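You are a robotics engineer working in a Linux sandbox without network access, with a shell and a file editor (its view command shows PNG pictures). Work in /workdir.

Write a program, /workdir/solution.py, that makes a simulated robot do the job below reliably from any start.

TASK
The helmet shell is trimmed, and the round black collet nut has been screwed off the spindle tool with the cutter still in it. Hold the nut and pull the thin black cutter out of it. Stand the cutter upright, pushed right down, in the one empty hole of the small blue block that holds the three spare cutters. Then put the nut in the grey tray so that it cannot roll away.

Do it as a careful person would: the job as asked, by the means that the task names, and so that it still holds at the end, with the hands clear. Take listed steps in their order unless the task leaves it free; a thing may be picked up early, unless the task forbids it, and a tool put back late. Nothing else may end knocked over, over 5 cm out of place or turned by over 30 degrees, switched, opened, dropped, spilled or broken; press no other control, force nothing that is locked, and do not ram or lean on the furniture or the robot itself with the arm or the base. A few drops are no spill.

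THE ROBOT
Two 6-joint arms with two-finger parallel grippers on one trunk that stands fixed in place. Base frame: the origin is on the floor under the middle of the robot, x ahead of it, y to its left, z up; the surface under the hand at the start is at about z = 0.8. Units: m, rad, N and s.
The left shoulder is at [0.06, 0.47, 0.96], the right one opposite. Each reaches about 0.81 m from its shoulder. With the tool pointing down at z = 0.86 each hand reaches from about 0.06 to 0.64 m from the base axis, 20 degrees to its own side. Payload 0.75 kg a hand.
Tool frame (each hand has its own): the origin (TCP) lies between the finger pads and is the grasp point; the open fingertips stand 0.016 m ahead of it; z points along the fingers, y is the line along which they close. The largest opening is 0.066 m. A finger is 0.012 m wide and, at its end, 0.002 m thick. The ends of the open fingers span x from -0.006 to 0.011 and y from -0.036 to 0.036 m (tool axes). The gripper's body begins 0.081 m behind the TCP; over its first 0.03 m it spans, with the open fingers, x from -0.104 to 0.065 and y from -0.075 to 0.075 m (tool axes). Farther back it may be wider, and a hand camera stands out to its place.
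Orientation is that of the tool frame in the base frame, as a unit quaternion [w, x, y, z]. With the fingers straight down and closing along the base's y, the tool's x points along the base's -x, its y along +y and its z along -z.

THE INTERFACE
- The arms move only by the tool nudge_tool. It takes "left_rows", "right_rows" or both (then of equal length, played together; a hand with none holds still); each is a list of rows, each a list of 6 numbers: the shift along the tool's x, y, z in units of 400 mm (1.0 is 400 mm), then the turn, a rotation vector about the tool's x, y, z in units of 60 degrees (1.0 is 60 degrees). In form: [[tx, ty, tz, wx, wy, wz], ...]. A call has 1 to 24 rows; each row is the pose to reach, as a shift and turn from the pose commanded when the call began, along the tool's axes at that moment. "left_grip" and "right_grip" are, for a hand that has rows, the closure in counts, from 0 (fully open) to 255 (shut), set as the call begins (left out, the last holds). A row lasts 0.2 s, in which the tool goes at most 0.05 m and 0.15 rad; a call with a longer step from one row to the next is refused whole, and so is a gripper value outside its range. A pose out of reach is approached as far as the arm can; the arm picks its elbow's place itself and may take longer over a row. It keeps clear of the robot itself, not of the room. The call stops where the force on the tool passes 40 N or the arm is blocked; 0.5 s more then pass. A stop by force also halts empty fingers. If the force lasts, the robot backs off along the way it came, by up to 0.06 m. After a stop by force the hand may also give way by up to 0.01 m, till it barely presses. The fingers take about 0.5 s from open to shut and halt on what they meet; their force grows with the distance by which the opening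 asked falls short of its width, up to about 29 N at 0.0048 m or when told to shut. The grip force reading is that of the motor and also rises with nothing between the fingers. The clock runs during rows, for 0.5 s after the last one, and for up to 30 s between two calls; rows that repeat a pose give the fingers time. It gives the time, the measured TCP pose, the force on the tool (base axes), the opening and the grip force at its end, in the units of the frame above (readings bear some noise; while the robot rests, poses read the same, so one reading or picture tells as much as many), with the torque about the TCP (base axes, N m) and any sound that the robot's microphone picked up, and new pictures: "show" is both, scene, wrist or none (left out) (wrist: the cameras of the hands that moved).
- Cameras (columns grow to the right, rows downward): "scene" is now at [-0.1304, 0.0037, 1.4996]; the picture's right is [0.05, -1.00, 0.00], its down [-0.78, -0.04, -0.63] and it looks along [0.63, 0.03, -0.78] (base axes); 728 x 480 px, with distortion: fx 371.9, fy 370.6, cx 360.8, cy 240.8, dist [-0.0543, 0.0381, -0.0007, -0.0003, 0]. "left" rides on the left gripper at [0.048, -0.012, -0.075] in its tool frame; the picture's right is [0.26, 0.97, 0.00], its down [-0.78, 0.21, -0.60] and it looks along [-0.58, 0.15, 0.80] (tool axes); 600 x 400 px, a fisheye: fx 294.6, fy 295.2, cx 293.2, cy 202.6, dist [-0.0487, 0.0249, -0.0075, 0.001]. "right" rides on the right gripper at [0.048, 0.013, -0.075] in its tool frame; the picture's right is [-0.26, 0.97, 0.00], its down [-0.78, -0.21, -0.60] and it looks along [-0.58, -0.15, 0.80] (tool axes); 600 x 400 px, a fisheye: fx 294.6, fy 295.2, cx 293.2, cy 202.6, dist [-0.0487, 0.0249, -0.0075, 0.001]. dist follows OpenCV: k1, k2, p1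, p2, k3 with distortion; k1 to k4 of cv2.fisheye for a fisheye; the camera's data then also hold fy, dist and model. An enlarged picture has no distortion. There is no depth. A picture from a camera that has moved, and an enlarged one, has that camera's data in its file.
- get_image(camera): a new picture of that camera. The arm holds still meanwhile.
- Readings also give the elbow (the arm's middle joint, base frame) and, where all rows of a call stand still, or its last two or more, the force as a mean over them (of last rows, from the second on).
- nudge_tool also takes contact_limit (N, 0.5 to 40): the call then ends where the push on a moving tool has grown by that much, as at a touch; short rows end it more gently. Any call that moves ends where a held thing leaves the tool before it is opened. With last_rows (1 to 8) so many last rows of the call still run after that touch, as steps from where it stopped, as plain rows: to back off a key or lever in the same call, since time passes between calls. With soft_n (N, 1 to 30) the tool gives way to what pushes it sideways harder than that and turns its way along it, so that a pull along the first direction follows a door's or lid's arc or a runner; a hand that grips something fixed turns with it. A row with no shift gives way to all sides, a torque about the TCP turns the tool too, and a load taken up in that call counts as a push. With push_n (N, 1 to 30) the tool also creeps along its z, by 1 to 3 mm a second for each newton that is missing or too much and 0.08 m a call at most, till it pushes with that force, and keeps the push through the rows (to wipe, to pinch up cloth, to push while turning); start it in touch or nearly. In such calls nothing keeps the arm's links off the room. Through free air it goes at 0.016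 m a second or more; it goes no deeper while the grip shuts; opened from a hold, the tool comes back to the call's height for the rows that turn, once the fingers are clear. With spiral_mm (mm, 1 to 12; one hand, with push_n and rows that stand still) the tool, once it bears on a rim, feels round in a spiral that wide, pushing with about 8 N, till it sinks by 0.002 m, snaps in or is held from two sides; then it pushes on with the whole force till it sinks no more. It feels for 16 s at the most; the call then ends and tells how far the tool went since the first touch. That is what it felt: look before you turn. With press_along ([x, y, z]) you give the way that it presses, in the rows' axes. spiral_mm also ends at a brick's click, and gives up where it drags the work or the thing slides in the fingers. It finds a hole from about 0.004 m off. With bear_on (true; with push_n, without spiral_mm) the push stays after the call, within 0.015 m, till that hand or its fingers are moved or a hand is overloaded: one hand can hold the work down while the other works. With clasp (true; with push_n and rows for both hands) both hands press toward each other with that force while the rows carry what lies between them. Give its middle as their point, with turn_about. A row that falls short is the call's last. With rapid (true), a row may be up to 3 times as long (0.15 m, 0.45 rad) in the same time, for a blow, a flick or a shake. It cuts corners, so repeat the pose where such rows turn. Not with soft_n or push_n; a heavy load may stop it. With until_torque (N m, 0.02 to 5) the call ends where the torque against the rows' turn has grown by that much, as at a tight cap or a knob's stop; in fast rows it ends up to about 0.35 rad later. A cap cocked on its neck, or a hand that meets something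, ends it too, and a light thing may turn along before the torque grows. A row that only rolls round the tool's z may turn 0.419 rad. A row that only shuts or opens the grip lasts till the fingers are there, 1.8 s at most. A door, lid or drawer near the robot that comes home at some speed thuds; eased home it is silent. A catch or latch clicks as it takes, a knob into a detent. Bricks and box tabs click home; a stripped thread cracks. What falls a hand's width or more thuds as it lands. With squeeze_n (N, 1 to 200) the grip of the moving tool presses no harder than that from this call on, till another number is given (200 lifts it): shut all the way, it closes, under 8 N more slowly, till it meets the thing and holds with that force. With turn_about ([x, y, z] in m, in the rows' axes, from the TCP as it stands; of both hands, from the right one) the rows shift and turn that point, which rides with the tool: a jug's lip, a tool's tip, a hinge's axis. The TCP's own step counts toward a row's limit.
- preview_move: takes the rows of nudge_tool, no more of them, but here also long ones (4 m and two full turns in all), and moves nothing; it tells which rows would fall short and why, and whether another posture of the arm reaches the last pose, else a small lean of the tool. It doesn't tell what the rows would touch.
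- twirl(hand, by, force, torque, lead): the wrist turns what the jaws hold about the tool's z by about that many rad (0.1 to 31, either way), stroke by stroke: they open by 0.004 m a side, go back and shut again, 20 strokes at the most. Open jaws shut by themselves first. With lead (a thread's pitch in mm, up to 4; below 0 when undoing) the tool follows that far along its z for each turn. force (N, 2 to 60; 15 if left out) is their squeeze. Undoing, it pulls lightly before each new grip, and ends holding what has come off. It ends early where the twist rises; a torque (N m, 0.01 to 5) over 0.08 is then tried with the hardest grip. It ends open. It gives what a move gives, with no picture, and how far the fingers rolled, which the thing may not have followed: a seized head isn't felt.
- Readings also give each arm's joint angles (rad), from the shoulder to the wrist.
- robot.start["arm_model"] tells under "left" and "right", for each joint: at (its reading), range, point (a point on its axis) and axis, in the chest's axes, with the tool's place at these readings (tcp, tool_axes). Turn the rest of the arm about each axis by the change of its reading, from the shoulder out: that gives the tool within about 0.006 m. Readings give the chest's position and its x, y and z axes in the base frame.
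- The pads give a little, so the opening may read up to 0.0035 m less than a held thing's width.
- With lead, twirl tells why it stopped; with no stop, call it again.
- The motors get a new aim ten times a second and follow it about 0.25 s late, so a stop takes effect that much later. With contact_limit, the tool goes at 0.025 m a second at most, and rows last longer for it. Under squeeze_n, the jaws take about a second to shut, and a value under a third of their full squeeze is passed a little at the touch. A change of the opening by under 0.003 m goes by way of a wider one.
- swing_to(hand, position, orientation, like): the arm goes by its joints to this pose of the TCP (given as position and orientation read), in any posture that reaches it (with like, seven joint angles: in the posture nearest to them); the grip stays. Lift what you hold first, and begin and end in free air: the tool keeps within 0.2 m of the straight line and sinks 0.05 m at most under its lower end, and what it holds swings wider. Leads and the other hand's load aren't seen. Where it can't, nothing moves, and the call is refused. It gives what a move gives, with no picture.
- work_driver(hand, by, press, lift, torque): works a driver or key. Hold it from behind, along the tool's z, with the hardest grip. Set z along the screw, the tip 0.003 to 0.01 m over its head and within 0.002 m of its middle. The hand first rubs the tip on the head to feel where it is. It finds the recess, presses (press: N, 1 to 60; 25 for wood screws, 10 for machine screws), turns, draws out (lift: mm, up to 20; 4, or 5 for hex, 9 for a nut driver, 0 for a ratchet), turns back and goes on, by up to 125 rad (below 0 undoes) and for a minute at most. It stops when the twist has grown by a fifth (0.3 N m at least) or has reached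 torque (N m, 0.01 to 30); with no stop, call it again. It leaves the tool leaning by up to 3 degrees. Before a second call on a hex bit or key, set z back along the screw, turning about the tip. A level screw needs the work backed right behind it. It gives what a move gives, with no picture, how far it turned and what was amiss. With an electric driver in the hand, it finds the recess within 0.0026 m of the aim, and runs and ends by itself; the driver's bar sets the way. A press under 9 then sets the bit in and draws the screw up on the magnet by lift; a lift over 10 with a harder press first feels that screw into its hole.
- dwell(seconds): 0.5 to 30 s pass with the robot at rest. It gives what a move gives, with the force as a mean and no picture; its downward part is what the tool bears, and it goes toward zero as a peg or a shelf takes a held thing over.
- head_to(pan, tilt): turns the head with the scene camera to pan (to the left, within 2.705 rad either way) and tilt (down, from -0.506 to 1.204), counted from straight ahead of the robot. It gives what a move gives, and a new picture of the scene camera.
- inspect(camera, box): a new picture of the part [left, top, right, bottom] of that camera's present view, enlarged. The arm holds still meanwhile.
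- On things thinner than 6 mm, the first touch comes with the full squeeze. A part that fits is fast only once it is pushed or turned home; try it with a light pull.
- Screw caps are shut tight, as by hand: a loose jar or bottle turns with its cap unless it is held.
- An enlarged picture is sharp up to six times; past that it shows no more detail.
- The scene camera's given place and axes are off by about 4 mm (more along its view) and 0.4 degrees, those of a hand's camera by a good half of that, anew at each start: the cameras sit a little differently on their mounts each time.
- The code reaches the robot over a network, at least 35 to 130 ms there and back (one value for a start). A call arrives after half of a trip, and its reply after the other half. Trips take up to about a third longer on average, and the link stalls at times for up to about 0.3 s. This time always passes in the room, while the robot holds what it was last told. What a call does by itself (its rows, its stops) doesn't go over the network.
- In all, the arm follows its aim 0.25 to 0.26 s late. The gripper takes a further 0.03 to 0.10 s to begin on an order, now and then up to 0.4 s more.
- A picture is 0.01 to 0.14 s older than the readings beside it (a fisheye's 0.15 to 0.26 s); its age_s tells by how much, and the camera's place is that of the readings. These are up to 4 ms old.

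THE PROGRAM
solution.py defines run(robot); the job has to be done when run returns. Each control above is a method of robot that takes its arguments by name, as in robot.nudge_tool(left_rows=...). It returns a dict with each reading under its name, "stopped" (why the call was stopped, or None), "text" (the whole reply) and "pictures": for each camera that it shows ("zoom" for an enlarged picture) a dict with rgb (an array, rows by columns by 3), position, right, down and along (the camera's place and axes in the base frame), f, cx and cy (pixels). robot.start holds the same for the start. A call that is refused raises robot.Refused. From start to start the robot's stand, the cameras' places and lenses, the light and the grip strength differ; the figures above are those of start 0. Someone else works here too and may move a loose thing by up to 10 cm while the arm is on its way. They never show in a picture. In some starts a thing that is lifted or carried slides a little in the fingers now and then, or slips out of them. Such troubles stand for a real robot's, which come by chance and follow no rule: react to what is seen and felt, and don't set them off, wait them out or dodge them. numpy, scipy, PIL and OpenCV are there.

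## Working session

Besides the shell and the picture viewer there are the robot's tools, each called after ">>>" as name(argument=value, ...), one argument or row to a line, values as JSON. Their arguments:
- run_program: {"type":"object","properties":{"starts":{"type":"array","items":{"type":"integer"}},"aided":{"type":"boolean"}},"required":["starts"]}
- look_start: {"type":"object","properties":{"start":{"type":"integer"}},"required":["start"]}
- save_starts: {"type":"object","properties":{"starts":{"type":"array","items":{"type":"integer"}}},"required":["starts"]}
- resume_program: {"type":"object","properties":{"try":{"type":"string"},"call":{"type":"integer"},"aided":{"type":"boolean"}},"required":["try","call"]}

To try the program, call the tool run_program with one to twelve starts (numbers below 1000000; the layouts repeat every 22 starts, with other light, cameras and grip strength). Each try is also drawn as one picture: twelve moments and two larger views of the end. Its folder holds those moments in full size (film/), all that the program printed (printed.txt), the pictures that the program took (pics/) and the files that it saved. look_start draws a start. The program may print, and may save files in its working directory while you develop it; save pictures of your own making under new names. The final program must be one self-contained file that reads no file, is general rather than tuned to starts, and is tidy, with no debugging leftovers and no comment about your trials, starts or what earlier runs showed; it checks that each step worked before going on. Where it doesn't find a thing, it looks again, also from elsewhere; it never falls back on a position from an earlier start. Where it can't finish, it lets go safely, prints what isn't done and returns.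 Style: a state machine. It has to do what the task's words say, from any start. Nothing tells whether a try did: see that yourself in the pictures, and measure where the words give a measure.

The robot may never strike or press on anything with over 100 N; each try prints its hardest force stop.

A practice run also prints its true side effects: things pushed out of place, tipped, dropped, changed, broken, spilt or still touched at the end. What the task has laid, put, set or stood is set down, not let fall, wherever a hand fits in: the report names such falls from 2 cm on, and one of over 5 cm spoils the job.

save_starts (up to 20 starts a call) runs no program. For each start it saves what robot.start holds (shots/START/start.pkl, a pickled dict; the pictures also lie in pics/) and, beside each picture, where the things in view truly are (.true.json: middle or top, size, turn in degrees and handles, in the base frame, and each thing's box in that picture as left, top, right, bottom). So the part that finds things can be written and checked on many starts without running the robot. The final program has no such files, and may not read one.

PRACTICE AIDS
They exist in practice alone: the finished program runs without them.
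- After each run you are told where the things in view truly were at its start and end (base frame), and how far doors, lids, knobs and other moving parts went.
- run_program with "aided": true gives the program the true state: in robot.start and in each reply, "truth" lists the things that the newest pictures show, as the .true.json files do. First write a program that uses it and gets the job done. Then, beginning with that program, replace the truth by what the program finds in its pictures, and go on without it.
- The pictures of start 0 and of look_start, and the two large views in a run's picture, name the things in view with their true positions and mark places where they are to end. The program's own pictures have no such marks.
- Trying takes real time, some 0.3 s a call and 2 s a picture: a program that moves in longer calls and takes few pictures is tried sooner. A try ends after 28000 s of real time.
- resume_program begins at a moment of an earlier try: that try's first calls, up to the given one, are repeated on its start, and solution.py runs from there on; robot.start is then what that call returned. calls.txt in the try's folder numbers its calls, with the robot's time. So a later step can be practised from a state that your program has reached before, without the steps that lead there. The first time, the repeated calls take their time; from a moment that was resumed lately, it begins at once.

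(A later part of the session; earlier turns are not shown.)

View /workdir/m.png

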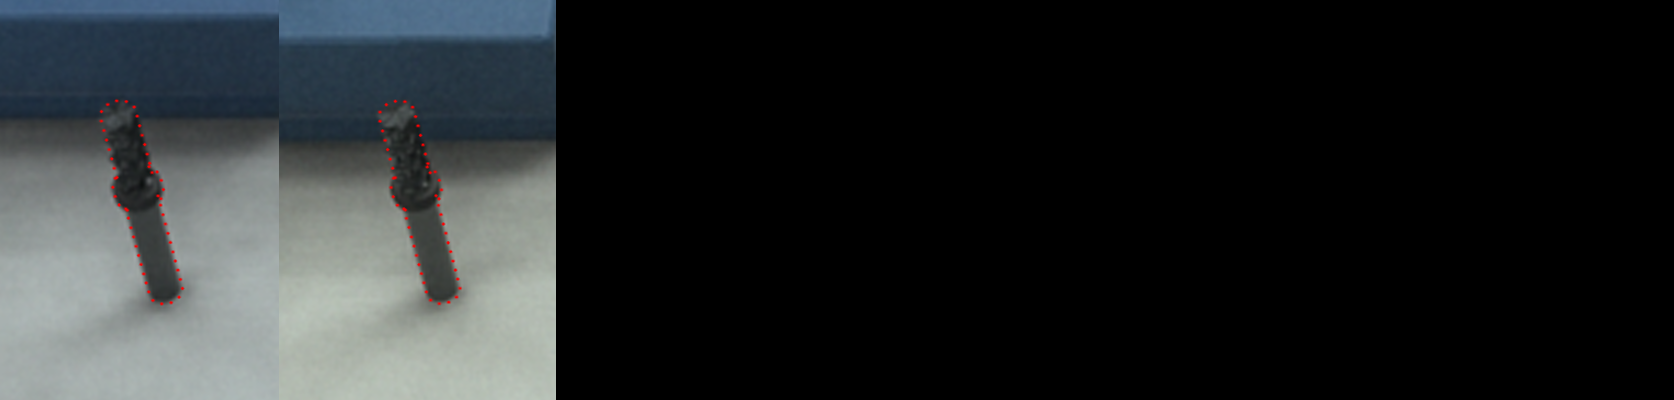

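```bash
cd /workdir && wc -l src/*.py && cat src/0_head.py src/1_arm.py
```

```text
   94 src/0_head.py
  206 src/1_arm.py
  194 src/2_vision.py
   76 src/3_parts.py
  100 src/4_hand.py
  151 src/5_scene.py
  131 src/6_plan.py
  388 src/7_task.py
   61 src/dev.py
 1401 total
"""Pull the cutter out of the collet nut, stand it in the blue block and put the nut in the tray.

The scene camera tells roughly where things are. The arms' readings are off by centimetres,
so every approach is steered by fitting outlines of the known parts to the hand cameras' pictures.
"""
import contextlib
import itertools

import cv2
import numpy as np
from scipy.linalg import block_diag
from scipy.ndimage import maximum_filter1d
from scipy.spatial.transform import Rotation

MM = 0.001
UP = np.array([0.0, 0.0, 1.0])
TABLE = 0.8
WORK_AREA = np.array([[0.24, -0.42, TABLE], [0.60, 0.42, TABLE]])  # corners of the free part of the table


class Setback(Exception):
    """A step did not work; the state machine looks afresh at how things stand."""


# ---------------------------------------------------------------- geometry

def unit(v):
    return v / (np.linalg.norm(v, axis=-1, keepdims=True) + 1e-12)


def turn(vector):
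    return Rotation.from_rotvec(vector).as_matrix()


def turn_vector(matrix):
    return Rotation.from_matrix(matrix).as_rotvec()


def yaw(degrees):
    return turn(UP * np.radians(degrees))


def heading_of(v):
    return np.degrees(np.arctan2(v[1], v[0]))


def angle_between(a, b):
    return np.degrees(np.arccos(np.clip(unit(a) @ unit(b), -1, 1)))


def turn_onto(a, b):
    """The smallest rotation that takes direction a to direction b."""
    return turn(unit(np.cross(a, b)) * np.radians(angle_between(a, b)))


def nearest_rotation(matrix):
    u, _, vt = np.linalg.svd(matrix)
    return u @ vt


def leaning(heading, lean):
    """Tool axes with the fingers pointing along heading, lean degrees up from straight down."""
    return yaw(heading) @ turn([0, -np.radians(lean), 0]) @ np.diag([-1.0, 1.0, -1.0])


class Pose:
    """A position p with axes R."""

    def __init__(self, p, R=None):
        self.p = np.array(p, float)
        self.R = np.eye(3) if R is None else R

    def __matmul__(self, other):
        if isinstance(other, Pose):
            return Pose(self.p + self.R @ other.p, self.R @ other.R)
        return np.asarray(other) @ self.R.T + self.p

    def inverse(self):
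        return Pose(-self.R.T @ self.p, self.R.T)

    def shifted(self, by):
        return Pose(self.p + by, self.R)

    def offset_to(self, other):
        return np.r_[other.p - self.p, turn_vector(other.R @ self.R.T)]

    def moved(self, offset):
        return Pose(self.p + offset[:3], turn(offset[3:]) @ self.R)

    @property
    def axis(self):
        return self.R[:, 2]


# ---------------------------------------------------------------- arms

class Link:
    """The robot's controls, remembering the newest readings."""

    def __init__(self, robot):
        self.robot = robot
        self.readings = robot.start

    def call(self, control, **arguments):
        try:
            reply = getattr(self.robot, control)(**arguments)
        except self.robot.Refused as refusal:
            raise Setback(f"{control} was refused: {refusal}") from refusal
        if "left_position" in reply:
            self.readings = reply
        return reply


class Chain:
    """Kinematics of one arm, from the model that the robot gives."""

    def __init__(self, start, side):
        model = start["arm_model"][side]
        chest = Pose(start["chest position"], np.array(start["chest axes"], float).T)
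        self.joints = [i for i, (low, high) in enumerate(model["range"]) if high > low]
        self.home = np.array(model["at"])[self.joints]
        self.limits = np.array(model["range"])[self.joints]
        self.points = chest @ np.array(model["point"])[self.joints]
        self.axes = unit(np.array(model["axis"])[self.joints] @ chest.R.T)
        self.tool = chest @ Pose(model["tcp"], nearest_rotation(np.array(model["tool_axes"]).T))
        self.shoulder = self.points[1]
        self.wrist = self.tool.inverse() @ self.points[4]

    def forward(self, q):
        """The tool's pose and Jacobian at joint angles q."""
        frame, axes, points = Pose(np.zeros(3)), [], []
        for R, axis, point in zip(turn(self.axes * (q - self.home)[:, None]), self.axes, self.points):
            axes.append(frame.R @ axis)
            points.append(frame @ point)
            frame = frame @ Pose(point - R @ point, R)
        tool = frame @ self.tool
        return tool, np.vstack([np.cross(axes, tool.p - np.array(points)).T, np.array(axes).T])

    def pose(self, q):
        return self.forward(q)[0]

    def bring(self, point, goal, q):
        """q with waist, shoulder and elbow changed so that a point of the tool is at goal, or None."""
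        for _ in range(25):
            tool, J = self.forward(q)
            error = goal - tool @ point
            if np.abs(error).max() < 2e-5:
                return q
            step = np.linalg.solve(J[:3, :3] + np.cross(J[3:, :3].T, tool.R @ point).T, error)
            q = q + np.r_[step * min(1.0, 0.4 / np.abs(step).max()), 0, 0, 0]
        return None

    def posture(self, goal):
        """Joint angles for goal with the elbow up and the wrist bent forward, or None."""
        q = self.bring(self.wrist, goal @ self.wrist, np.r_[self.home[:3], 0, 0, 0])
        if q is None:
            return None
        tool, J = self.forward(q)
        roll, pitch = J[3:, 3], J[3:, 4]
        frame = np.column_stack([roll, pitch, np.cross(roll, pitch)])
        q[3:] = Rotation.from_matrix(frame.T @ goal.R @ tool.R.T @ frame).as_euler("XYX")
        return q if self.slack(q) > 0 else None

    def slack(self, q):
        """How far q is from the nearest joint limit, stretched elbow or straight wrist (rad)."""
        return min((q - self.limits[:, 0]).min(), (self.limits[:, 1] - q).min(), q[2] - 0.3, q[4] - 0.05)


class Arm:
    """Moves one hand in true coordinates, allowing for joint friction and for errors of the readings."""

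    FRICTION_BAND = np.array([3.0, 17.0, 7.0, 3.0, 4.0, 3.0]) * 1e-3
    STIFFNESS = np.array([400.0, 170.0, 400.0, 100.0, 150.0, 100.0])  # N m / rad
    ENCODER_STEP = 1.6e-3
    BIAS_SPREAD = np.r_[np.radians([1.5, 1.5, 1.5, 3.5, 3.0, 3.0]), 8 * MM, 8 * MM, 4 * MM]
    BIAS_DRIFT = np.r_[np.radians([0.2, 0.2, 0.3, 1.2, 1.2, 1.2]), 4 * MM, 4 * MM, 3 * MM]
    FULL_OPENING = 0.066

    def __init__(self, link, side):
        self.link, self.side = link, side
        self.chain = Chain(link.readings, side)
        self.command = self.angles()
        self.shut = False
        self.doubt()

    def doubt(self):
        """Take the readings' bias as unknown."""
        self.bias = np.zeros(9)  # true minus read: six joint angles, then a shift
        self.bias_cov = np.diag(self.BIAS_SPREAD ** 2)
        self.last_fix = self.angles()

    def reading(self, name):
        return self.link.readings[f"{self.side}_{name}"]

    @property
    def opening(self):
        return self.reading("opening")

    def angles(self):
        return np.array(self.reading("joint angles"))[self.chain.joints]

    def true_pose(self, q, bias):
        return self.chain.pose(q + bias[:6]).shifted(bias[6:])

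    def pose(self):
        """Where the tool is believed to be truly."""
        return self.true_pose(self.angles(), self.bias)

    def posture(self, goal):
        return self.chain.posture(goal.shifted(-self.bias[6:]))

    def reaches(self, goal, slack=0.2):
        q = self.posture(goal)
        return q is not None and self.chain.slack(q) > slack

    def play(self, commands, **options):
        """Command a series of joint angles, as rows relative to the present command."""
        origin = self.chain.pose(self.command).inverse()
        steps = [origin @ self.chain.pose(q) for q in commands]
        rows = [np.r_[s.p / 0.4, turn_vector(s.R) / np.radians(60)].tolist() for s in steps]
        reply = self.link.call("nudge_tool", **{f"{self.side}_rows": rows}, **options)
        self.command = self.angles() if reply["stopped"] else commands[-1]
        if reply["stopped"]:
            raise Setback(f"the {self.side} arm was stopped: {reply['stopped']}")

    def path(self, goal, parts, arch=(0, 0)):
        """True joint angles at these parts of the way to goal, with the wrist's joints turning evenly.

        The TCP goes straight, but for arch: extra heights, spread evenly along the way."""
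        begin, end = self.angles() + self.bias[:6], self.posture(goal)
        if end is None:
            raise Setback(f"the {self.side} hand cannot reach {goal.p.round(3)}")
        path, first, last = [begin], self.chain.pose(begin).p, self.chain.pose(end).p
        for t, height in zip(parts, np.interp(parts, np.linspace(0, 1, len(arch)), arch)):
            q = np.r_[path[-1][:3], begin[3:] + t * (end - begin)[3:]]
            path.append(self.chain.bring(np.zeros(3), first + t * (last - first) + UP * height, q))
            if path[-1] is None:
                raise Setback(f"the {self.side} hand has no straight way to {goal.p.round(3)}")
        return np.array(path[1:])

    def way_to(self, goal, arch=(0, 0)):
        """The tool's poses at even steps of the way to goal."""
        return [self.chain.pose(q).shifted(self.bias[6:]) for q in self.path(goal, np.linspace(0, 1, 13), arch)]

    def move(self, goal, speed=0.15, rest=0, arch=(0, 0)):
        """Go to goal; each joint's command leads it by the friction that it has to overcome."""
        way = self.way_to(goal, arch)
        steps = np.array([a.offset_to(b) for a, b in zip(way, way[1:])])
        shift, swing = (np.linalg.norm(part, axis=1).max() * len(steps) for part in (steps[:, :3], steps[:, 3:]))
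        t = np.linspace(0, 1, int(1.35 * max(shift / (0.2 * speed), swing / 0.09)) + 2)[1:]
        path = self.path(goal, t + t * t * (1 - t), arch) - self.bias[:6]
        path = np.vstack([path] + [path[-1]] * rest)
        band = self.FRICTION_BAND
        for part in np.array_split(path, int(np.ceil(len(path) / 24))):
            begin = anchor = self.angles()
            lead, commands = np.clip(self.command - begin, -1.5 * band, 1.5 * band), []
            for q in part:
                moving = np.abs(q - anchor) > self.ENCODER_STEP
                way = np.sign(q - anchor)
                lead = np.where(moving & (lead * way < 0.7 * band), way * band, lead)
                anchor = np.where(moving, q, anchor)
                commands.append(q + lead)
            self.play(commands)
            travelled = np.ptp(np.vstack([begin, part]), axis=0) > 0.08
            self.command = np.where(travelled, self.angles() + np.sign(lead) * band, self.command)

    def settle(self, goal, within=1.5 * MM, speed=0.06, tries=3):
        """Move to goal and make small corrections till the hand is there."""
        for _ in range(tries):
            self.move(goal, speed, rest=2)
            if np.linalg.norm(self.pose().p - goal.p) < within:
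                return

    def lower(self, goal, step=3 * MM):
        """Sink step by step to goal, from straight above it; tell whether something held the hand up."""
        height = self.pose().p[2] - goal.p[2]
        for left in np.linspace(height, 0, int(np.ceil(abs(height) / step)) + 1)[1:]:
            self.move(goal.shifted(UP * left), 0.03)
            if self.pose().p[2] - goal.p[2] - left > 4 * MM:
                return True
        return False

    def push(self, force):
        """Load the soft joints so that the hand bears on what it touches with this force (less their friction)."""
        q = self.angles()
        goal = q + self.chain.forward(q)[1][:3].T @ force / self.STIFFNESS
        self.play(np.linspace(self.command, goal, 5)[1:])

    def relax(self):
        self.push(np.zeros(3))

    def grip(self, opening):
        closure = int(round(255 * (1 - opening / self.FULL_OPENING)))
        self.shut = opening == 0
        self.play([self.command] * 3, **{f"{self.side}_grip": closure})

    def holds(self, width):
        return self.shut and width - 4.5 * MM < self.opening < width + 3 * MM
```

```bash
cd /workdir && cat src/2_vision.py src/3_parts.py src/4_hand.py
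```

```text
# ---------------------------------------------------------------- vision

class View:
    """An undistorted picture. Points and poses are given in the camera's own axes."""

    def __init__(self, picture, finest=np.inf):
        axes = np.column_stack([picture["right"], picture["down"], picture["along"]])
        self.camera = Pose(picture["position"], nearest_rotation(axes))
        scale = min(1.0, finest / picture["f"])
        self.f, self.centre = picture["f"] * scale, (np.array([picture["cx"], picture["cy"]]) + 0.5) * scale - 0.5
        rgb = cv2.resize(picture["rgb"].astype(np.float32), None, fx=scale, fy=scale, interpolation=cv2.INTER_AREA)
        rgb = cv2.GaussianBlur(rgb, (0, 0), 0.7)
        grey = rgb.mean(axis=2)
        rgb = rgb / np.median(rgb[grey >= np.percentile(grey, 70)], axis=0)
        dark, blue = 1 - rgb.mean(axis=2), 2.5 * (rgb[..., 2] - rgb[..., 0])
        self.layers = {"dark": dark, "blue": blue, "black": dark - 0.7 * blue.clip(0)}
        self.clear = np.ones(grey.shape, np.float32)

    def pixels(self, points):
        return points[..., :2] / np.maximum(points[..., 2:], 8 * MM) * self.f + self.centre

    def rays(self, pixels):
        return np.concatenate([(pixels - self.centre) / self.f, np.ones_like(pixels[..., :1])], axis=-1)

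    def on_level(self, pixels, height):
        """Where the rays through these pixels meet a level plane, in the base frame."""
        rays = self.rays(pixels) @ self.camera.R.T
        return self.camera.p + rays * (height - self.camera.p[2]) / np.minimum(rays[..., 2:], -1e-3)

    def sample(self, layer, pixels):
        at = np.atleast_2d(pixels).astype(np.float32)
        values = cv2.remap(layer, at.reshape(len(at), -1, 2), None, cv2.INTER_LINEAR)
        return values.reshape(at.shape[:-1])

    def cover(self, shape, pose, margin):
        """Leave out of all fits what the shape hides."""
        for part in shape.parts:
            hull = cv2.convexHull(self.pixels(pose @ part).round().astype(np.int32))
            cv2.fillConvexPoly(self.clear, hull, 0.0)
            cv2.polylines(self.clear, [hull], True, 0.0, 2 * margin)


class Shape:
    """A body made of convex parts (point sets), and the picture layer in which it stands out."""

    def __init__(self, parts, layer="black", contrast=0.06):
        self.parts, self.layer, self.contrast = parts, layer, contrast
        self.points = np.vstack(parts)

    def outline(self, view, pose):
        """Points of the body on its visible outline, and the outline's outward normals in the picture."""
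        hulls, found = [], []
        for part in self.parts:
            flat = view.pixels(pose @ part)
            order = cv2.convexHull(flat.astype(np.float32), returnPoints=False)[:, 0]
            edges = np.roll(flat[order], -1, axis=0) - flat[order]
            normals = unit(edges[:, ::-1] * [1, -1])
            hulls.append((normals, (normals * flat[order]).sum(axis=1)))
            run = np.r_[0, np.cumsum(np.linalg.norm(edges, axis=1))]
            along = np.linspace(0, run[-1], int(min(run[-1] / 3, 500)) + 1, endpoint=False)
            corners = part[np.r_[order, order[0]]]
            points = np.column_stack([np.interp(along, run, c) for c in corners.T])
            found.append((points, normals[np.searchsorted(run, along, side="right") - 1]))
        owner = np.concatenate([np.full(len(points), i) for i, (points, _) in enumerate(found)])
        points, normals = (np.vstack(column) for column in zip(*found))
        beyond = view.pixels(pose @ points) + 1.5 * normals
        keep = view.sample(view.clear, beyond) > 0.99
        for i, (sides, offsets) in enumerate(hulls):
            keep &= (owner == i) | ((beyond @ sides.T - offsets).max(axis=1) > 0)
        return points[keep], normals[keep]

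    def find_edges(self, view, pixels, normals, reach):
        """How far along each normal the picture's edge lies; not a number where there is none."""
        steps = np.arange(-reach - 1.5, reach + 1.6, 0.5)
        at = pixels[:, None] + steps[:, None] * normals[:, None]
        profile = view.sample(view.layers[self.layer], at)
        usable = view.sample(view.clear, at) > 0.99
        fall = (profile[:, :-4] - profile[:, 4:]) * (usable[:, :-4] & usable[:, 4:])
        places = steps[2:-2]
        rank = fall * np.exp(-0.5 * (places / reach) ** 2)
        best = rank.argmax(axis=1)
        peak = fall[np.arange(len(fall)), best]
        crest = np.clip(fall - 0.6 * peak[:, None], 0, None) * (np.abs(places - places[best, None]) < 3) + 1e-9
        return np.where(peak > self.contrast, crest @ places / crest.sum(axis=1), np.nan)

    def match(self, view, pose, allowed):
        """The allowed shift in the picture at which the silhouette fits best, and how well it does."""
        flats = [view.pixels(pose @ part) / 2 for part in self.parts]
        corner = np.floor(np.vstack(flats).min(axis=0)) - 8
        size = np.clip(np.vstack(flats).max(axis=0) - corner + 9, 1, 600).astype(int)
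        inside = np.zeros(size[::-1], np.float32)
        for flat in flats:
            cv2.fillConvexPoly(inside, cv2.convexHull((flat - corner).round().astype(np.int32)), 1.0)
        around = cv2.dilate(inside, np.ones((13, 13))) - inside
        layer = (np.clip(view.layers[self.layer], 0, 0.7) * view.clear)[::2, ::2]
        template = inside / inside.sum() - around / max(around.sum(), 1)
        response = cv2.filter2D(layer, -1, template, anchor=tuple(size // 2), borderType=cv2.BORDER_CONSTANT)
        shifts = 2 * (np.dstack(np.indices(layer.shape)[::-1]) - corner - size // 2)
        response[~allowed(shifts)] = -1
        best = np.unravel_index(response.argmax(), response.shape)
        return shifts[best], float(response[best])


class Fit:
    """Estimates unknowns x (normal, zero mean, covariance prior) so that shapes at place(x) fit a view."""

    def __init__(self, view, shapes, place, prior):
        self.view, self.shapes, self.place = view, shapes, place
        self.prior, self.cov = np.linalg.inv(prior), prior
        self.x = np.zeros(len(prior))
        self.score = 0.0

    def slopes(self, points):
        """The points' pixels, and how these change with the unknowns."""
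        pixels = self.view.pixels(self.place(self.x) @ points)
        moved = [self.view.pixels(self.place(self.x + 1e-5 * e) @ points) for e in np.eye(len(self.x))]
        return pixels, (np.stack(moved, axis=2) - pixels[..., None]) / 1e-5

    def search(self):
        """Jump to where the first shape's silhouette matches best, as far as the prior allows."""
        shape = self.shapes[0]
        middle = shape.points.mean(axis=0, keepdims=True)
        pixel, J = self.slopes(middle)
        within = 4 * np.sqrt(np.linalg.eigvalsh(J[0] @ self.cov @ J[0].T).max()) + 6
        goal = pixel + shape.match(self.view, self.place(self.x), lambda s: np.linalg.norm(s, axis=2) < within)[0]
        for _ in range(4):
            pixel, J = self.slopes(middle)
            self.x += np.linalg.solve(J[0].T @ J[0] + self.prior, J[0].T @ (goal - pixel)[0] - self.prior @ self.x)
        return self

    def refine(self, reaches=(14, 10, 7, 5, 3, 3)):
        """Pull the outlines onto the picture's edges; score is the share of them that lies on one."""
        blur = 0.0  # blur and glare make everything look a little thinner or thicker
        for reach in reaches:
            outlines = [shape.outline(self.view, self.place(self.x)) for shape in self.shapes]
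            if len(outlines[0][0]) < 12:
                self.score = 0.0
                return self
            rows, misses, weights = [], [], []
            for shape, (points, normals) in zip(self.shapes, outlines):
                if len(points) < 6:
                    continue
                pixels, J = self.slopes(points)
                miss = shape.find_edges(self.view, pixels + blur * normals, normals, reach)
                rows.append(np.column_stack([np.einsum("ni,nij->nj", normals, J), np.ones(len(points))]))
                misses.append(np.nan_to_num(miss, nan=1e3))
                weights.append(np.full(len(points), min(1.0, 6 / np.sqrt(len(points)))))
            J, miss, weight = np.vstack(rows), np.concatenate(misses), np.concatenate(weights)
            prior = block_diag(self.prior, 1 / 0.4 ** 2)
            step = np.zeros(len(prior))
            for width in (2.0 * reach, reach, 0.6 * reach):
                w = weight * np.clip(1 - ((miss - J @ step) / width) ** 2, 0, 1) ** 2 * (3 / reach) ** 2
                information = J.T @ (J * w[:, None]) + prior
                step = np.linalg.solve(information, J.T @ (w * miss) - prior @ np.r_[self.x, blur])
            self.x, blur = self.x + step[:-1], blur + step[-1]
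            self.cov = np.linalg.inv(information)[:-1, :-1]
            self.score = float(np.mean(np.abs(miss - J @ step) < 1.5))
        return self

    @property
    def surprise(self):
        """How many standard deviations the result lies from the prior."""
        return float(np.sqrt(self.x @ self.prior @ self.x))


def find_resting(view, shape, attitudes, area):
    """The pose in the base frame in which the shape best fits the view, and the fit's score.

    attitudes are the poses to try, each resting with its middle over the origin; area is two opposite corners."""
    to_camera = view.camera.inverse()
    middle = shape.points.mean(axis=0)

    def within(points):
        return ((points > area[0]) & (points < area[1]))[..., :2].all(axis=-1)

    def slide(pose):
        centre = pose @ middle
        pixel = view.pixels(to_camera @ centre)
        shift, response = shape.match(view, to_camera @ pose, lambda s: within(view.on_level(pixel + s, centre[2])))
        return response, pose.shifted(view.on_level(pixel + shift, centre[2]) - centre)

    def fit(pose):
        def place(x):
            return pose.moved(np.r_[x[:2], 0, 0, 0, x[2]])

        prior = np.diag([8 * MM, 8 * MM, 0.15]) ** 2
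        result = Fit(view, [shape], lambda x: to_camera @ place(x), prior).refine((8, 5, 3, 3))
        return place(result.x), result.score

    rough = [slide(slide(attitude.shifted(area.mean(axis=0)))[1]) for attitude in attitudes]
    rough.sort(key=lambda found: -found[0])
    return max((fit(pose) for _, pose in rough[:4]), key=lambda found: found[1])


# ---------------------------------------------------------------- the parts (sizes in mm, z up from their foot)

def revolved(*profile):
    """Points of a round part, from (radius, height) pairs."""
    angles = np.linspace(0, 2 * np.pi, 40, endpoint=False)
    return np.array([[r * np.cos(a), r * np.sin(a), z] for r, z in profile for a in angles]) * MM


def cuboid(xs, ys, zs):
    return np.array(list(itertools.product(xs, ys, zs)), float) * MM


def bevelled(length, width, low, high, bevel=1.5):
    x, y = np.array([-length, length]) / 2, np.array([-width, width]) / 2
    less = np.array([bevel, -bevel])
    z = np.array([low, high])
    return np.vstack([cuboid(x, y + less, z + less), cuboid(x + less, y, z + less), cuboid(x + less, y + less, z)])


def finger_pair(opening, *sections):
    """Both fingers in tool axes; a section is (z, lowest x, highest x, inner y, outer y)."""
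    finger = np.vstack([cuboid(s[1:3], s[3:], s[:1]) for s in sections]) + [0, opening / 2, 0]
    return [finger, finger * [1, -1, 1]]


class Fingertips(Shape):
    """The wedge at the end of each finger."""

    def __init__(self, opening):
        super().__init__(finger_pair(opening, (16, -1.45, 8.45, 0, 1.9), (-20, -14.2, 15, 3.45, 19.7)))

    def outline(self, view, pose):
        points, normals = super().outline(view, pose)
        keep = points[:, 2] > -8 * MM
        return points[keep], normals[keep]


def fingers(opening):
    return Shape(finger_pair(opening, (16, -1.5, 8.5, 0, 2), (-20, -14.5, 15, 3, 20))
                 + finger_pair(opening, (-20, -14.5, 15, 3, 20), (-35, -21, 30, 3, 25), (-55, -27, 31, 3, 25)))


NUT_WIDTH, NUT_HEIGHT = 42 * MM, 23.6 * MM
CUTTER_WIDTH, CUTTER_LENGTH = 6 * MM, 50 * MM
CUTTER_SEAT = 14 * MM  # height of the cutter's foot while it is in the nut
HOLE_DEPTH, TRAY_FLOOR = 22 * MM, 4 * MM
HOLES = [np.array([x, 0, 30]) * MM for x in (-45, -15, 15, 45)]

NUT = Shape([revolved((20.35, 0), (20.85, 0.5), (20.85, 18), (17.6, 23.6))])
NUT_SURFACE = revolved((20.85, 4), (20.85, 9), (20.85, 14), (13, 23.6), (15.5, 23.6), (16, 0), (18.5, 0))
NUT_NORMALS = revolved((1, 0), (1, 0), (1, 0), (0, 1), (0, 1), (0, -1), (0, -1)) / MM
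CUTTER_HEAD = Shape([revolved((4.1, 28.2), (4.1, 30.6)), revolved((2.95, 30.6), (2.95, 49.8))])
CUTTER = Shape([revolved((2.9, 0), (2.9, 28.2))] + CUTTER_HEAD.parts)
NUT_WITH_CUTTER = Shape(NUT.parts + [part + UP * CUTTER_SEAT for part in CUTTER.parts])
BLOCK = Shape([bevelled(124, 44, 0, 8), bevelled(124, 44, 8, 30)], "blue", 0.1)
HOLE = revolved((4.2, 0))
SPARE = cuboid((-5, 5), (-5, 5), (0, 28))
TRAY = Shape([cuboid((-96, 96), y, (0, 45)) for y in ((-75, -72), (72, 75))]
             + [cuboid(x, (-71, 71), (0, 45)) for x in ((-100, -97), (97, 100))], "dark", 0.025)


def lying(heading, radius, length):
    """The attitude of a round part on its side, with its top toward heading."""
    R = yaw(heading) @ turn([0, np.pi / 2, 0])
    return Pose(UP * radius - R[:, 2] * length / 2, R)


def on_its_side(pose):
    return abs(pose.axis[2]) < 0.5


FLAT = [Pose(np.zeros(3), yaw(heading)) for heading in range(0, 180, 15)]
NUT_LYING = [lying(heading, NUT_WIDTH / 2, NUT_HEIGHT) for heading in range(0, 360, 15)]
CUTTER_LYING = [lying(heading, 3.5 * MM, CUTTER_LENGTH) for heading in range(0, 360, 12)]


# ---------------------------------------------------------------- the cameras: on the hands and in the head

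def webbed(corners):
    """Points along all lines between the corners of a convex part."""
    pairs = itertools.combinations(corners, 2)
    return np.vstack([np.linspace(a, b, int(np.linalg.norm(a - b) / (14 * MM)) + 2) for a, b in pairs])


def enlarge(link, camera, low, high, finest):
    box = [int(v) for v in np.r_[low, high]]
    return View(link.call("inspect", camera=camera, box=box)["pictures"]["zoom"], finest)


class Hand(Arm):
    """An arm that corrects its readings by looking at parts whose place is known."""

    def __init__(self, link, side):
        super().__init__(link, side)
        self.lens = link.readings["pictures"][side]
        self.mount = self.pose().inverse() @ View(self.lens).camera
        y = self.mount.p[1] / MM
        body = [cuboid((-18, 28), (-75, 75), (-103, -75)), cuboid((-38, 30), (-30, 30), (-210, -86)),
                cuboid((-117, -63), (-23, 23), (-138, -95)), cuboid((40, 62), (y - 12, y + 12), (-96, -76))]
        self.body = np.vstack([webbed(part) for part in body])

    def hull(self, opening):
        """Points all over the hand, in tool axes."""
        return np.vstack([self.body] + [webbed(part) for part in fingers(opening).parts])

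    def look(self, points, margin):
        """An enlarged picture of these points (tool axes)."""
        seen = self.mount.inverse() @ points
        angle = np.arctan2(np.linalg.norm(seen[:, :2], axis=1), seen[:, 2])
        pixels = unit(seen[:, :2]) * angle[:, None] * self.lens["f"] + [self.lens["cx"], self.lens["cy"]]
        size = np.array(self.lens["rgb"].shape[1::-1])
        low = np.clip(pixels.min(axis=0) - margin, size * [0.1, 0], size * 0.7)
        high = np.clip(pixels.max(axis=0) + margin, low + 60, size * [0.9, 1])
        return enlarge(self.link, self.side, low, high, 520)

    def view_of(self, points, margin=25):
        """An enlarged picture of these points (base frame), less what the fingers hide."""
        view = self.look(self.pose().inverse() @ points, margin)
        view.camera = self.pose() @ self.mount
        view.cover(fingers(self.opening), self.mount.inverse(), int(view.f / 80))
        return view

    def calibrate_camera(self):
        """Find how the camera truly sits on the hand, from the outline of the open fingers; tell if that worked."""
        tips = Fingertips(self.opening)
        view = self.look(tips.points[tips.points[:, 2] > 0], 50)
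        fit = Fit(view, [tips], lambda x: self.mount.shifted(x).inverse(), np.eye(3) * (2.5 * MM) ** 2)
        fit.refine((30, 22, 16, 10, 7, 5, 3))
        dev_fit('tips', self, fit)
        if fit.score > 0.6:
            self.mount = self.mount.shifted(fit.x)
        return fit.score > 0.6

    def sight(self, name, shapes, pose, view=None):
        """Find the shapes, which should be at pose, and correct the arm's bias to agree with them."""
        q = self.angles()
        travel = np.linalg.norm(q - self.last_fix)
        if view is None:
            view = self.view_of(pose @ shapes[0].points, 70 if travel > 0.5 else 30)
        drift = np.diag(self.BIAS_DRIFT ** 2) * np.clip(travel, 0.02, 1.0)
        prior = block_diag(self.bias_cov + drift, np.radians(1.0) ** 2)

        def place(x):
            camera = self.true_pose(q, self.bias + x[:9]) @ self.mount
            return camera.inverse() @ pose.moved(np.r_[0, 0, 0, 0, 0, x[9]])

        fit = Fit(view, shapes, place, prior).search().refine()
        dev_fit(name, self, fit)
        if fit.score < 0.55 or fit.surprise > 4.5:
            raise Setback(f"the {name} is not where it was seen")
        self.bias, self.bias_cov, self.last_fix = self.bias + fit.x[:9], fit.cov[:9, :9], q


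class Head:
    """The scene camera."""

    def __init__(self, link, hands):
        self.link, self.hands = link, hands
        self.direction = self.wide = None

    def aim(self, pan, tilt):
        if self.direction != (pan, tilt):
            self.wide = View(self.link.call("head_to", pan=pan, tilt=tilt)["pictures"]["scene"])
            self.direction = (pan, tilt)

    def view_of(self, points, margin=12):
        """An enlarged picture of these points (base frame), less what the hands hide."""
        pixels = self.wide.pixels(self.wide.camera.inverse() @ points)
        size = np.array(self.wide.clear.shape[::-1])
        low, high = np.maximum(pixels.min(axis=0) - margin, 0), np.minimum(pixels.max(axis=0) + margin, size)
        view = enlarge(self.link, "scene", low, high, 1500)
        for hand in self.hands:
            view.cover(Shape([hand.hull(hand.opening)]), view.camera.inverse() @ hand.pose(), int(view.f / 50))
        return view
```

```bash
cd /workdir && cat src/5_scene.py
```

```text
# ---------------------------------------------------------------- how things stand

BASE = Pose(np.zeros(3))
TABLE_TOP = (BASE, cuboid((0, 900), (-600, 600), (700, 805)))
FURNITURE = [(BASE, cuboid((600, 900), (-600, 600), (800, 940))),
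             (BASE, cuboid((640, 900), (-600, 600), (800, 1200))),
             (BASE, cuboid((-100, 210), (-600, 600), (800, 835)))]
CLOSE_UP = cuboid((-55, 55), (-55, 55), (0, 50))


def is_over(point, shape, pose):
    return (np.abs(pose.inverse() @ point) < shape.points.max(axis=0))[:2].all()


def close_up(eye, view, shape, attitudes):
    """Search the overview for a small part; gives a close view of the likeliest place, and the area about it."""
    rough, _ = find_resting(view, shape, attitudes, WORK_AREA)
    middle = np.r_[(rough @ shape.points.mean(axis=0))[:2], TABLE]
    return eye.view_of(middle + CLOSE_UP), middle + np.outer([-1, 1], [0.025, 0.025, 0])


def lit_from_above(view, nut):
    """How closely the brightness of the nut's surface follows its upward tilt, if the nut is at this pose."""
    points, normals = nut @ NUT_SURFACE, NUT_NORMALS @ nut.R.T
    facing = (unit(view.camera.p - points) * normals).sum(axis=1) > 0.3
    dark = view.sample(view.layers["dark"], view.pixels(view.camera.inverse() @ points[facing]))
    tilt = normals[facing, 2]
    return float(-unit(dark - dark.mean()) @ unit(tilt - tilt.mean()))


def find_cutter_head(view, pose, spread):
    """The cutter's pose near this one by the outline of its collar and flutes, and the fit's score."""
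    to_camera = view.camera.inverse()
    fit = Fit(view, [CUTTER_HEAD], lambda x: to_camera @ pose.moved(x), np.diag(spread) ** 2).refine((7, 5, 3, 3))
    dev_fit('head', None, fit)
    return pose.moved(fit.x), fit.score


class Scene:
    """What one survey has found. The cutter is in the "nut", the "hand", the "block" or the "open"."""

    def __init__(self, earlier=None, cutter_in=None):
        self.block = self.tray = self.nut = self.cutter = self.hole = None
        self.cutter_in = cutter_in
        self.hole_offset = None if earlier is None else earlier.block.R @ earlier.hole

    def missing(self):
        found = {"block": self.block, "nut": self.nut, "tray": self.tray, "cutter": self.cutter_in}
        return [name for name, value in found.items() if value is None]

    def observe(self, eye):
        """Look through this camera for all that is still missing."""
        view = eye.view_of(np.array(list(itertools.product(*WORK_AREA.T))))
        for name, find in (("block", self.find_block), ("tray", self.find_tray), ("nut", self.find_nut)):
            if getattr(self, name) is None:
                self.cover_known(view)
                find(eye, view)
        for find in (self.find_seated_cutter, self.find_loose_cutter):
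            if self.missing() == ["cutter"]:
                find(eye, view)
        if not self.missing() and self.in_tray(self.nut.p):
            self.nut = self.nut.shifted(UP * TRAY_FLOOR)

    def cover_known(self, view):
        """Leave the dark things that are already found out of further searches."""
        spares = [SPARE + at for at in HOLES if at is not self.hole]
        for shape, pose in ((Shape(spares), self.block), (TRAY, self.tray), (NUT, self.nut)):
            if pose is not None:
                view.cover(shape, view.camera.inverse() @ pose, 2)

    def find_block(self, eye, view):
        """The empty hole is the one over which the block's blue top shows."""
        block, score = find_resting(view, BLOCK, FLAT, WORK_AREA)
        above = np.array(HOLES)[:, None] + np.linspace(8, 16, 5)[:, None] * MM * UP
        pixels = view.pixels(view.camera.inverse() @ block @ above)
        blue = view.sample(view.layers["blue"], pixels).mean(axis=1)
        note('block', score, block.p * 1e3, heading_of(block.R[:, 0]), blue * 100)
        if score < 0.7 or view.sample(view.clear, pixels).min() < 1:
            return
        if blue.max() > 0.4:
            self.block, self.hole = block, HOLES[blue.argmax()]
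        elif self.hole_offset is not None:
            self.block, self.hole = block, min(HOLES, key=lambda at: np.linalg.norm(block.R @ at - self.hole_offset))

    def find_tray(self, eye, view):
        tray, score = find_resting(view, TRAY, FLAT, WORK_AREA)
        note('tray', score, tray.p * 1e3, heading_of(tray.R[:, 0]))
        if score > 0.45:
            self.tray = tray

    def find_nut(self, eye, view):
        """Standing and lying, the nut can have much the same outline; its shading tells the two apart."""
        close, area = close_up(eye, view, NUT, [BASE] + NUT_LYING[:12:3])
        found = [find_resting(close, NUT, attitudes, area) for attitudes in ([BASE], NUT_LYING)]
        nut, score = max(found, key=lambda fit: fit[1] + lit_from_above(close, fit[0]))
        note('nut', nut.p * 1e3, nut.axis * 100, [(round(f[1], 2), round(lit_from_above(close, f[0]), 2)) for f in found])
        if score < 0.7:
            return
        self.nut = nut
        close.cover(NUT, close.camera.inverse() @ nut, 2)
        either_way = [nut, nut @ Pose(UP * NUT_HEIGHT, turn([np.pi, 0, 0]))]
        for pose in either_way[:1 + on_its_side(nut)]:
            seat = pose @ Pose(UP * CUTTER_SEAT)
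            if self.cutter_in is None and find_cutter_head(close, seat, [1 * MM] * 3 + [0.05] * 3)[1] > 0.55:
                self.nut, self.cutter_in = pose, "nut"

    def find_seated_cutter(self, eye, view):
        close = eye.view_of(self.mouth + CLOSE_UP)
        if find_cutter_head(close, self.seated, [1.5 * MM] * 3 + [0.03] * 3)[1] > 0.7:
            self.cutter_in = "block"

    def find_loose_cutter(self, eye, view):
        """A cutter that has fallen stands or lies, on the table or on top of the block."""
        self.cover_known(view)
        close, area = close_up(eye, view, CUTTER, [BASE] + CUTTER_LYING[:15])
        self.cover_known(close)
        found = [find_resting(close, CUTTER, attitudes, area) for attitudes in ([BASE], CUTTER_LYING)]
        cutter, score = max(found, key=lambda fit: fit[1])
        note('cutter', cutter.p * 1e3, cutter.axis * 100, [round(f[1], 2) for f in found])
        if score < 0.65:
            return
        rest = cutter @ (UP * CUTTER_LENGTH / 2) if on_its_side(cutter) else cutter.p
        on_top = close.on_level(close.pixels(close.camera.inverse() @ rest), rest[2] + self.hole[2])
        self.cutter = cutter.shifted(on_top - rest) if is_over(on_top, BLOCK, self.block) else cutter
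        self.cutter_in = "open"

    def in_tray(self, point):
        return is_over(point, TRAY, self.tray)

    @property
    def nut_shape(self):
        return NUT_WITH_CUTTER if self.cutter_in == "nut" else NUT

    @property
    def mouth(self):
        """The middle of the hole's mouth."""
        return self.block @ self.hole

    @property
    def seated(self):
        """The cutter's pose when it is right down in the hole."""
        return Pose(self.mouth - UP * HOLE_DEPTH)

    def obstacles(self, target):
        """All that a hand should keep off while it deals with the target, as poses with boxes."""
        filled = [at for at in HOLES if at is not self.hole or (self.cutter_in == "block" and target != "cutter")]
        boxes = FURNITURE + [(self.block, BLOCK.points)] + [(self.tray, wall) for wall in TRAY.parts]
        boxes += [(self.block, SPARE + at) for at in filled]
        return boxes if target == "nut" else boxes + [(self.nut, NUT.points)]
```

```bash
cd /workdir && cat src/6_plan.py src/dev.py build.sh
```

```text
# ---------------------------------------------------------------- choosing poses

PINCH = np.array([3, 0, 8]) * MM  # where things are taken between the pads, in tool axes
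NUT_GRIP = 16 * MM                # height on the nut at which it is taken
CUTTER_GRIP = 43 * MM             # and on the cutter, by its flutes
WIDE, NARROW = Arm.FULL_OPENING, 16 * MM
HOLD_LEAN, PULL_LEAN = 52, 50
AMPLE_ROOM = 20 * MM
WORK_SPOTS = [np.array([x, y, TABLE]) for x in (0.31, 0.34, 0.37) for y in np.arange(-0.08, 0.17, 0.03)]


def pinching(point, heading, lean):
    R = leaning(heading, lean)
    return Pose(point - R @ PINCH, R)


def backed(pose, back, up=0.0):
    return pose.shifted(UP * up - pose.axis * back)


def standoff(pose):
    return backed(pose, 0.11, 0.03)


def fan(heading, widest, step=10):
    """Headings to either side of this one, the nearest first."""
    return heading + np.array(sorted(range(-widest, widest + 1, step), key=abs))


def clearance(points, obstacles):
    """The least distance from the points to any obstacle; it is negative inside one."""
    least = np.inf
    for pose, box in obstacles:
        local = pose.inverse() @ points
        outside = np.maximum(box.min(axis=0) - local, local - box.max(axis=0))
        least = min(least, (np.linalg.norm(outside.clip(0), axis=1) + outside.max(axis=1).clip(None, 0)).min())
    return least


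def roomiest(options, ample=AMPLE_ROOM):
    """Of (room, choice) pairs in order of liking, the first with ample room, or else the one with clearly most."""
    best = (-np.inf, None)
    for option in options:
        if option[0] >= ample:
            return option
        if option[0] > best[0] + 1 * MM:
            best = option
    return best


class Planner:
    """Chooses hands and poses that are in reach and have room, for dealing with one target."""

    def __init__(self, scene, left, right, target):
        self.scene, self.left, self.right, self.target = scene, left, right, target
        self.obstacles = scene.obstacles(target)
        self.opening = WIDE if target == "nut" else NARROW

    def room(self, hand, pose, opening, slack=0.17):
        """The hand's clearance at pose and on its way there; minus infinity if it is out of reach.

        A nearly straight elbow counts as little room, since its friction then reads as a great force."""
        if not (hand.reaches(pose, slack) and hand.reaches(standoff(pose), slack)):
            return -np.inf
        hull = hand.hull(opening)
        swept = np.vstack([backed(pose, back) @ hull for back in (0, 0.03, 0.06)])
        return min(clearance(swept, self.obstacles), (hand.posture(pose)[2] - 0.5) * 40 * MM)

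    def pinch(self, hand, point, lean, headings=None):
        if headings is None:
            headings = fan(heading_of(point - hand.chain.shoulder), 60)
        poses = (pinching(point, heading, lean) for heading in headings)
        return roomiest((self.room(hand, pose, self.opening), pose) for pose in poses)

    def transfer(self, hand, taking, putting):
        """The room for taking a thing and putting it down, each given as a pinch, and the hand with both poses."""
        room, take = self.pinch(hand, *taking)
        if take is None:
            return room, None
        room_there, put = self.pinch(hand, *putting)
        return min(room, room_there), (hand, take, put)

    def decide(self, options, ample=AMPLE_ROOM):
        room, choice = roomiest(options, ample)
        if room < -2 * MM:
            raise Setback(f"no hand can get at the {self.target}")
        return choice

    def stance(self, spot, slack):
        """The room for both hands about a nut at spot, and their poses for holding it and for pulling."""
        def option(heading):
            hold = pinching(spot + UP * NUT_GRIP, heading + 150, HOLD_LEAN)
            pull = pinching(spot + UP * (CUTTER_SEAT + CUTTER_GRIP), heading, PULL_LEAN)
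            return min(self.room(self.right, hold, WIDE, slack), self.room(self.left, pull, NARROW, slack)), (hold, pull)

        return roomiest(option(heading) for heading in (-25, -35, -15, -45))

    def work_spot(self):
        """A place near the nut where both hands have room."""
        spots = sorted(WORK_SPOTS, key=lambda spot: np.linalg.norm(spot - self.scene.nut.p))
        return self.decide((self.stance(spot, 0.28)[0], spot) for spot in spots)

    def moving_nut(self, goal):
        """How to take the standing nut to goal."""
        grip = self.scene.nut.p + UP * NUT_GRIP
        return self.decide(self.transfer(hand, (grip, lean), (goal + UP * NUT_GRIP, lean))
                           for hand in (self.right, self.left) for lean in (30, 22, 38, 15, 46))

    def raising(self, grip, heading, hands, lean):
        """The room, hand and pose for taking a lying part so that it is upright once the hand has this lean."""
        options = ((hand, self.pinch(hand, grip, lean - 90, [heading])) for hand in hands)
        return roomiest((room, (hand, take)) for hand, (room, take) in options)

    def turning(self, grip, heading, hands, lean, height):
        """How to lay a lying part down anew, gripped at this height, so that it can be raised from there."""
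        spots = sorted((spot + UP * height for spot in WORK_SPOTS), key=lambda spot: np.linalg.norm(spot - grip))
        places = ((spot, goal) for spot in spots[::2] for goal in fan(heading, 160, 40))
        good = (place for place in places
                if all(self.raising(place[0], place[1] + off, hands, lean)[0] >= AMPLE_ROOM for off in (0, -15, 15)))
        ways = [(hand, flip, tilt) for hand in (self.left, self.right) for tilt in (0, 15, -15, 30, -30) for flip in (0, 180)]
        ways = [(hand, flip, tilt) for hand, flip, tilt in ways if self.pinch(hand, grip, tilt, [heading + flip])[0] > -2 * MM]
        return self.decide(self.transfer(hand, (grip, tilt, [heading + flip]), (spot, tilt, [goal + flip]))
                           for spot, goal in itertools.islice(good, 12) for hand, flip, tilt in ways)

    def hole_heading(self, pose_for):
        """The left hand's heading for working at the hole: square to the block if that has room."""
        square = (heading_of(self.scene.block.R[:, 1]) + 90) % 180 - 90
        options = ((self.room(self.left, pose_for(heading), NARROW), heading) for heading in fan(square, 75, 15))
        return self.decide(options, ample=5 * MM)




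# ================= development only
import pickle as _pickle, time as _time, traceback as _tb
_LOG = []
_NOTES = open('notes.txt', 'w')
np.set_printoptions(precision=1, suppress=True, linewidth=200)
def note(*a):
    print(f'[{len(_LOG)}]', *[round(x, 3) if isinstance(x, float) else x for x in a], file=_NOTES, flush=True)
def describe(pose):
    return f'({pose.p * 1e3} h{heading_of(pose.axis):.0f} l{angle_between(pose.axis, -UP):.0f})'
_call = Link.call
_LINK = []
def _logged(self, control, **k):
    _LINK[:] = [self]
    r = _call(self, control, **k); _LOG.append((control, k, r))
    if r.get('stopped'): note('STOPPED', r['stopped'])
    return r
Link.call = _logged
def dev_picture(camera):
    r = _LINK[0].call('get_image', camera=camera)
    note('pic', camera, [(t['name'][-6:], t['centre'], t.get('tilt')) for t in r.get('truth', []) if t['name'] in ('collet nut', 'black router burr')])
def dev_fit(name, hand, fit):
    x = fit.x
    note('fit', hand.side if hand else '', name, f'{fit.score:.2f} s{fit.surprise:.1f}', *((np.degrees(x[:6]), x[6:9] * 1e3) if len(x) == 10 else (x[:3] * 1e3, np.degrees(x[3:]))))
    rgb = [r for c, k, r in _LOG if c == 'inspect'][-1]['pictures']['zoom']['rgb']
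    rgb = cv2.resize(rgb, fit.view.clear.shape[::-1], interpolation=cv2.INTER_AREA)
    im = (rgb[..., ::-1] * (0.7 + 0.3 * fit.view.clear[..., None])).astype(np.uint8).copy()
    for sh in fit.shapes:
        for u in fit.view.pixels(fit.place(x) @ sh.outline(fit.view, fit.place(x))[0]):
            cv2.circle(im, tuple(int(v) for v in np.round(u * 8)), 5, (0, 0, 255), -1, cv2.LINE_AA, 3)
    cv2.putText(im, f'{len(_LOG)} {name} {fit.score:.2f}', (5, 25), 0, 0.8, (0, 0, 255), 2)
    cv2.imwrite(f'fit_{len(_LOG):03d}_{name}.jpg', im)
_run = run
def run(robot):
    try:
        _run(robot)
    except Exception:
        print(_tb.format_exc()[-600:])
    finally:
        _pickle.dump((robot.start, _LOG), open('log.pkl', 'wb'))

DEV_FAULTS = __FAULTS__
_armed, _rng = [], []
def dev_drop(job, where):
    if not _rng:
        _rng.append(np.random.default_rng(int(abs(job.link.robot.start['left_position'][0]) * 1e4 + abs(job.link.robot.start['right_position'][1]) * 1e7)))
        DEV_FAULTS[:] = [f[_rng[0].integers(len(f))] for f in DEV_FAULTS]
    if DEV_FAULTS and DEV_FAULTS[0] == where:
        _armed.append(DEV_FAULTS.pop(0))
_play = Arm.play
def _faulty(self, commands, **k):
    if not _armed:
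        return _play(self, commands, **k)
    where = _armed.pop(); n = len(commands); cut = int(_rng[0].integers(1, max(2, n - 3)))
    note('FAULT', where, cut, n)
    _play(self, commands[:cut])
    _play(self, commands[cut:cut + 5], **{self.side + '_grip': 0 if where == 'nut' else 190})
    self.move(self.pose().shifted(UP * 0.03)); self.grip(0)
    raise Setback('dev slip')
Arm.play = _faulty
cd /workdir; cat src/[0-7]_*.py src/dev.py | sed "s/__FAULTS__/${1:-[]}/" > solution.py
```

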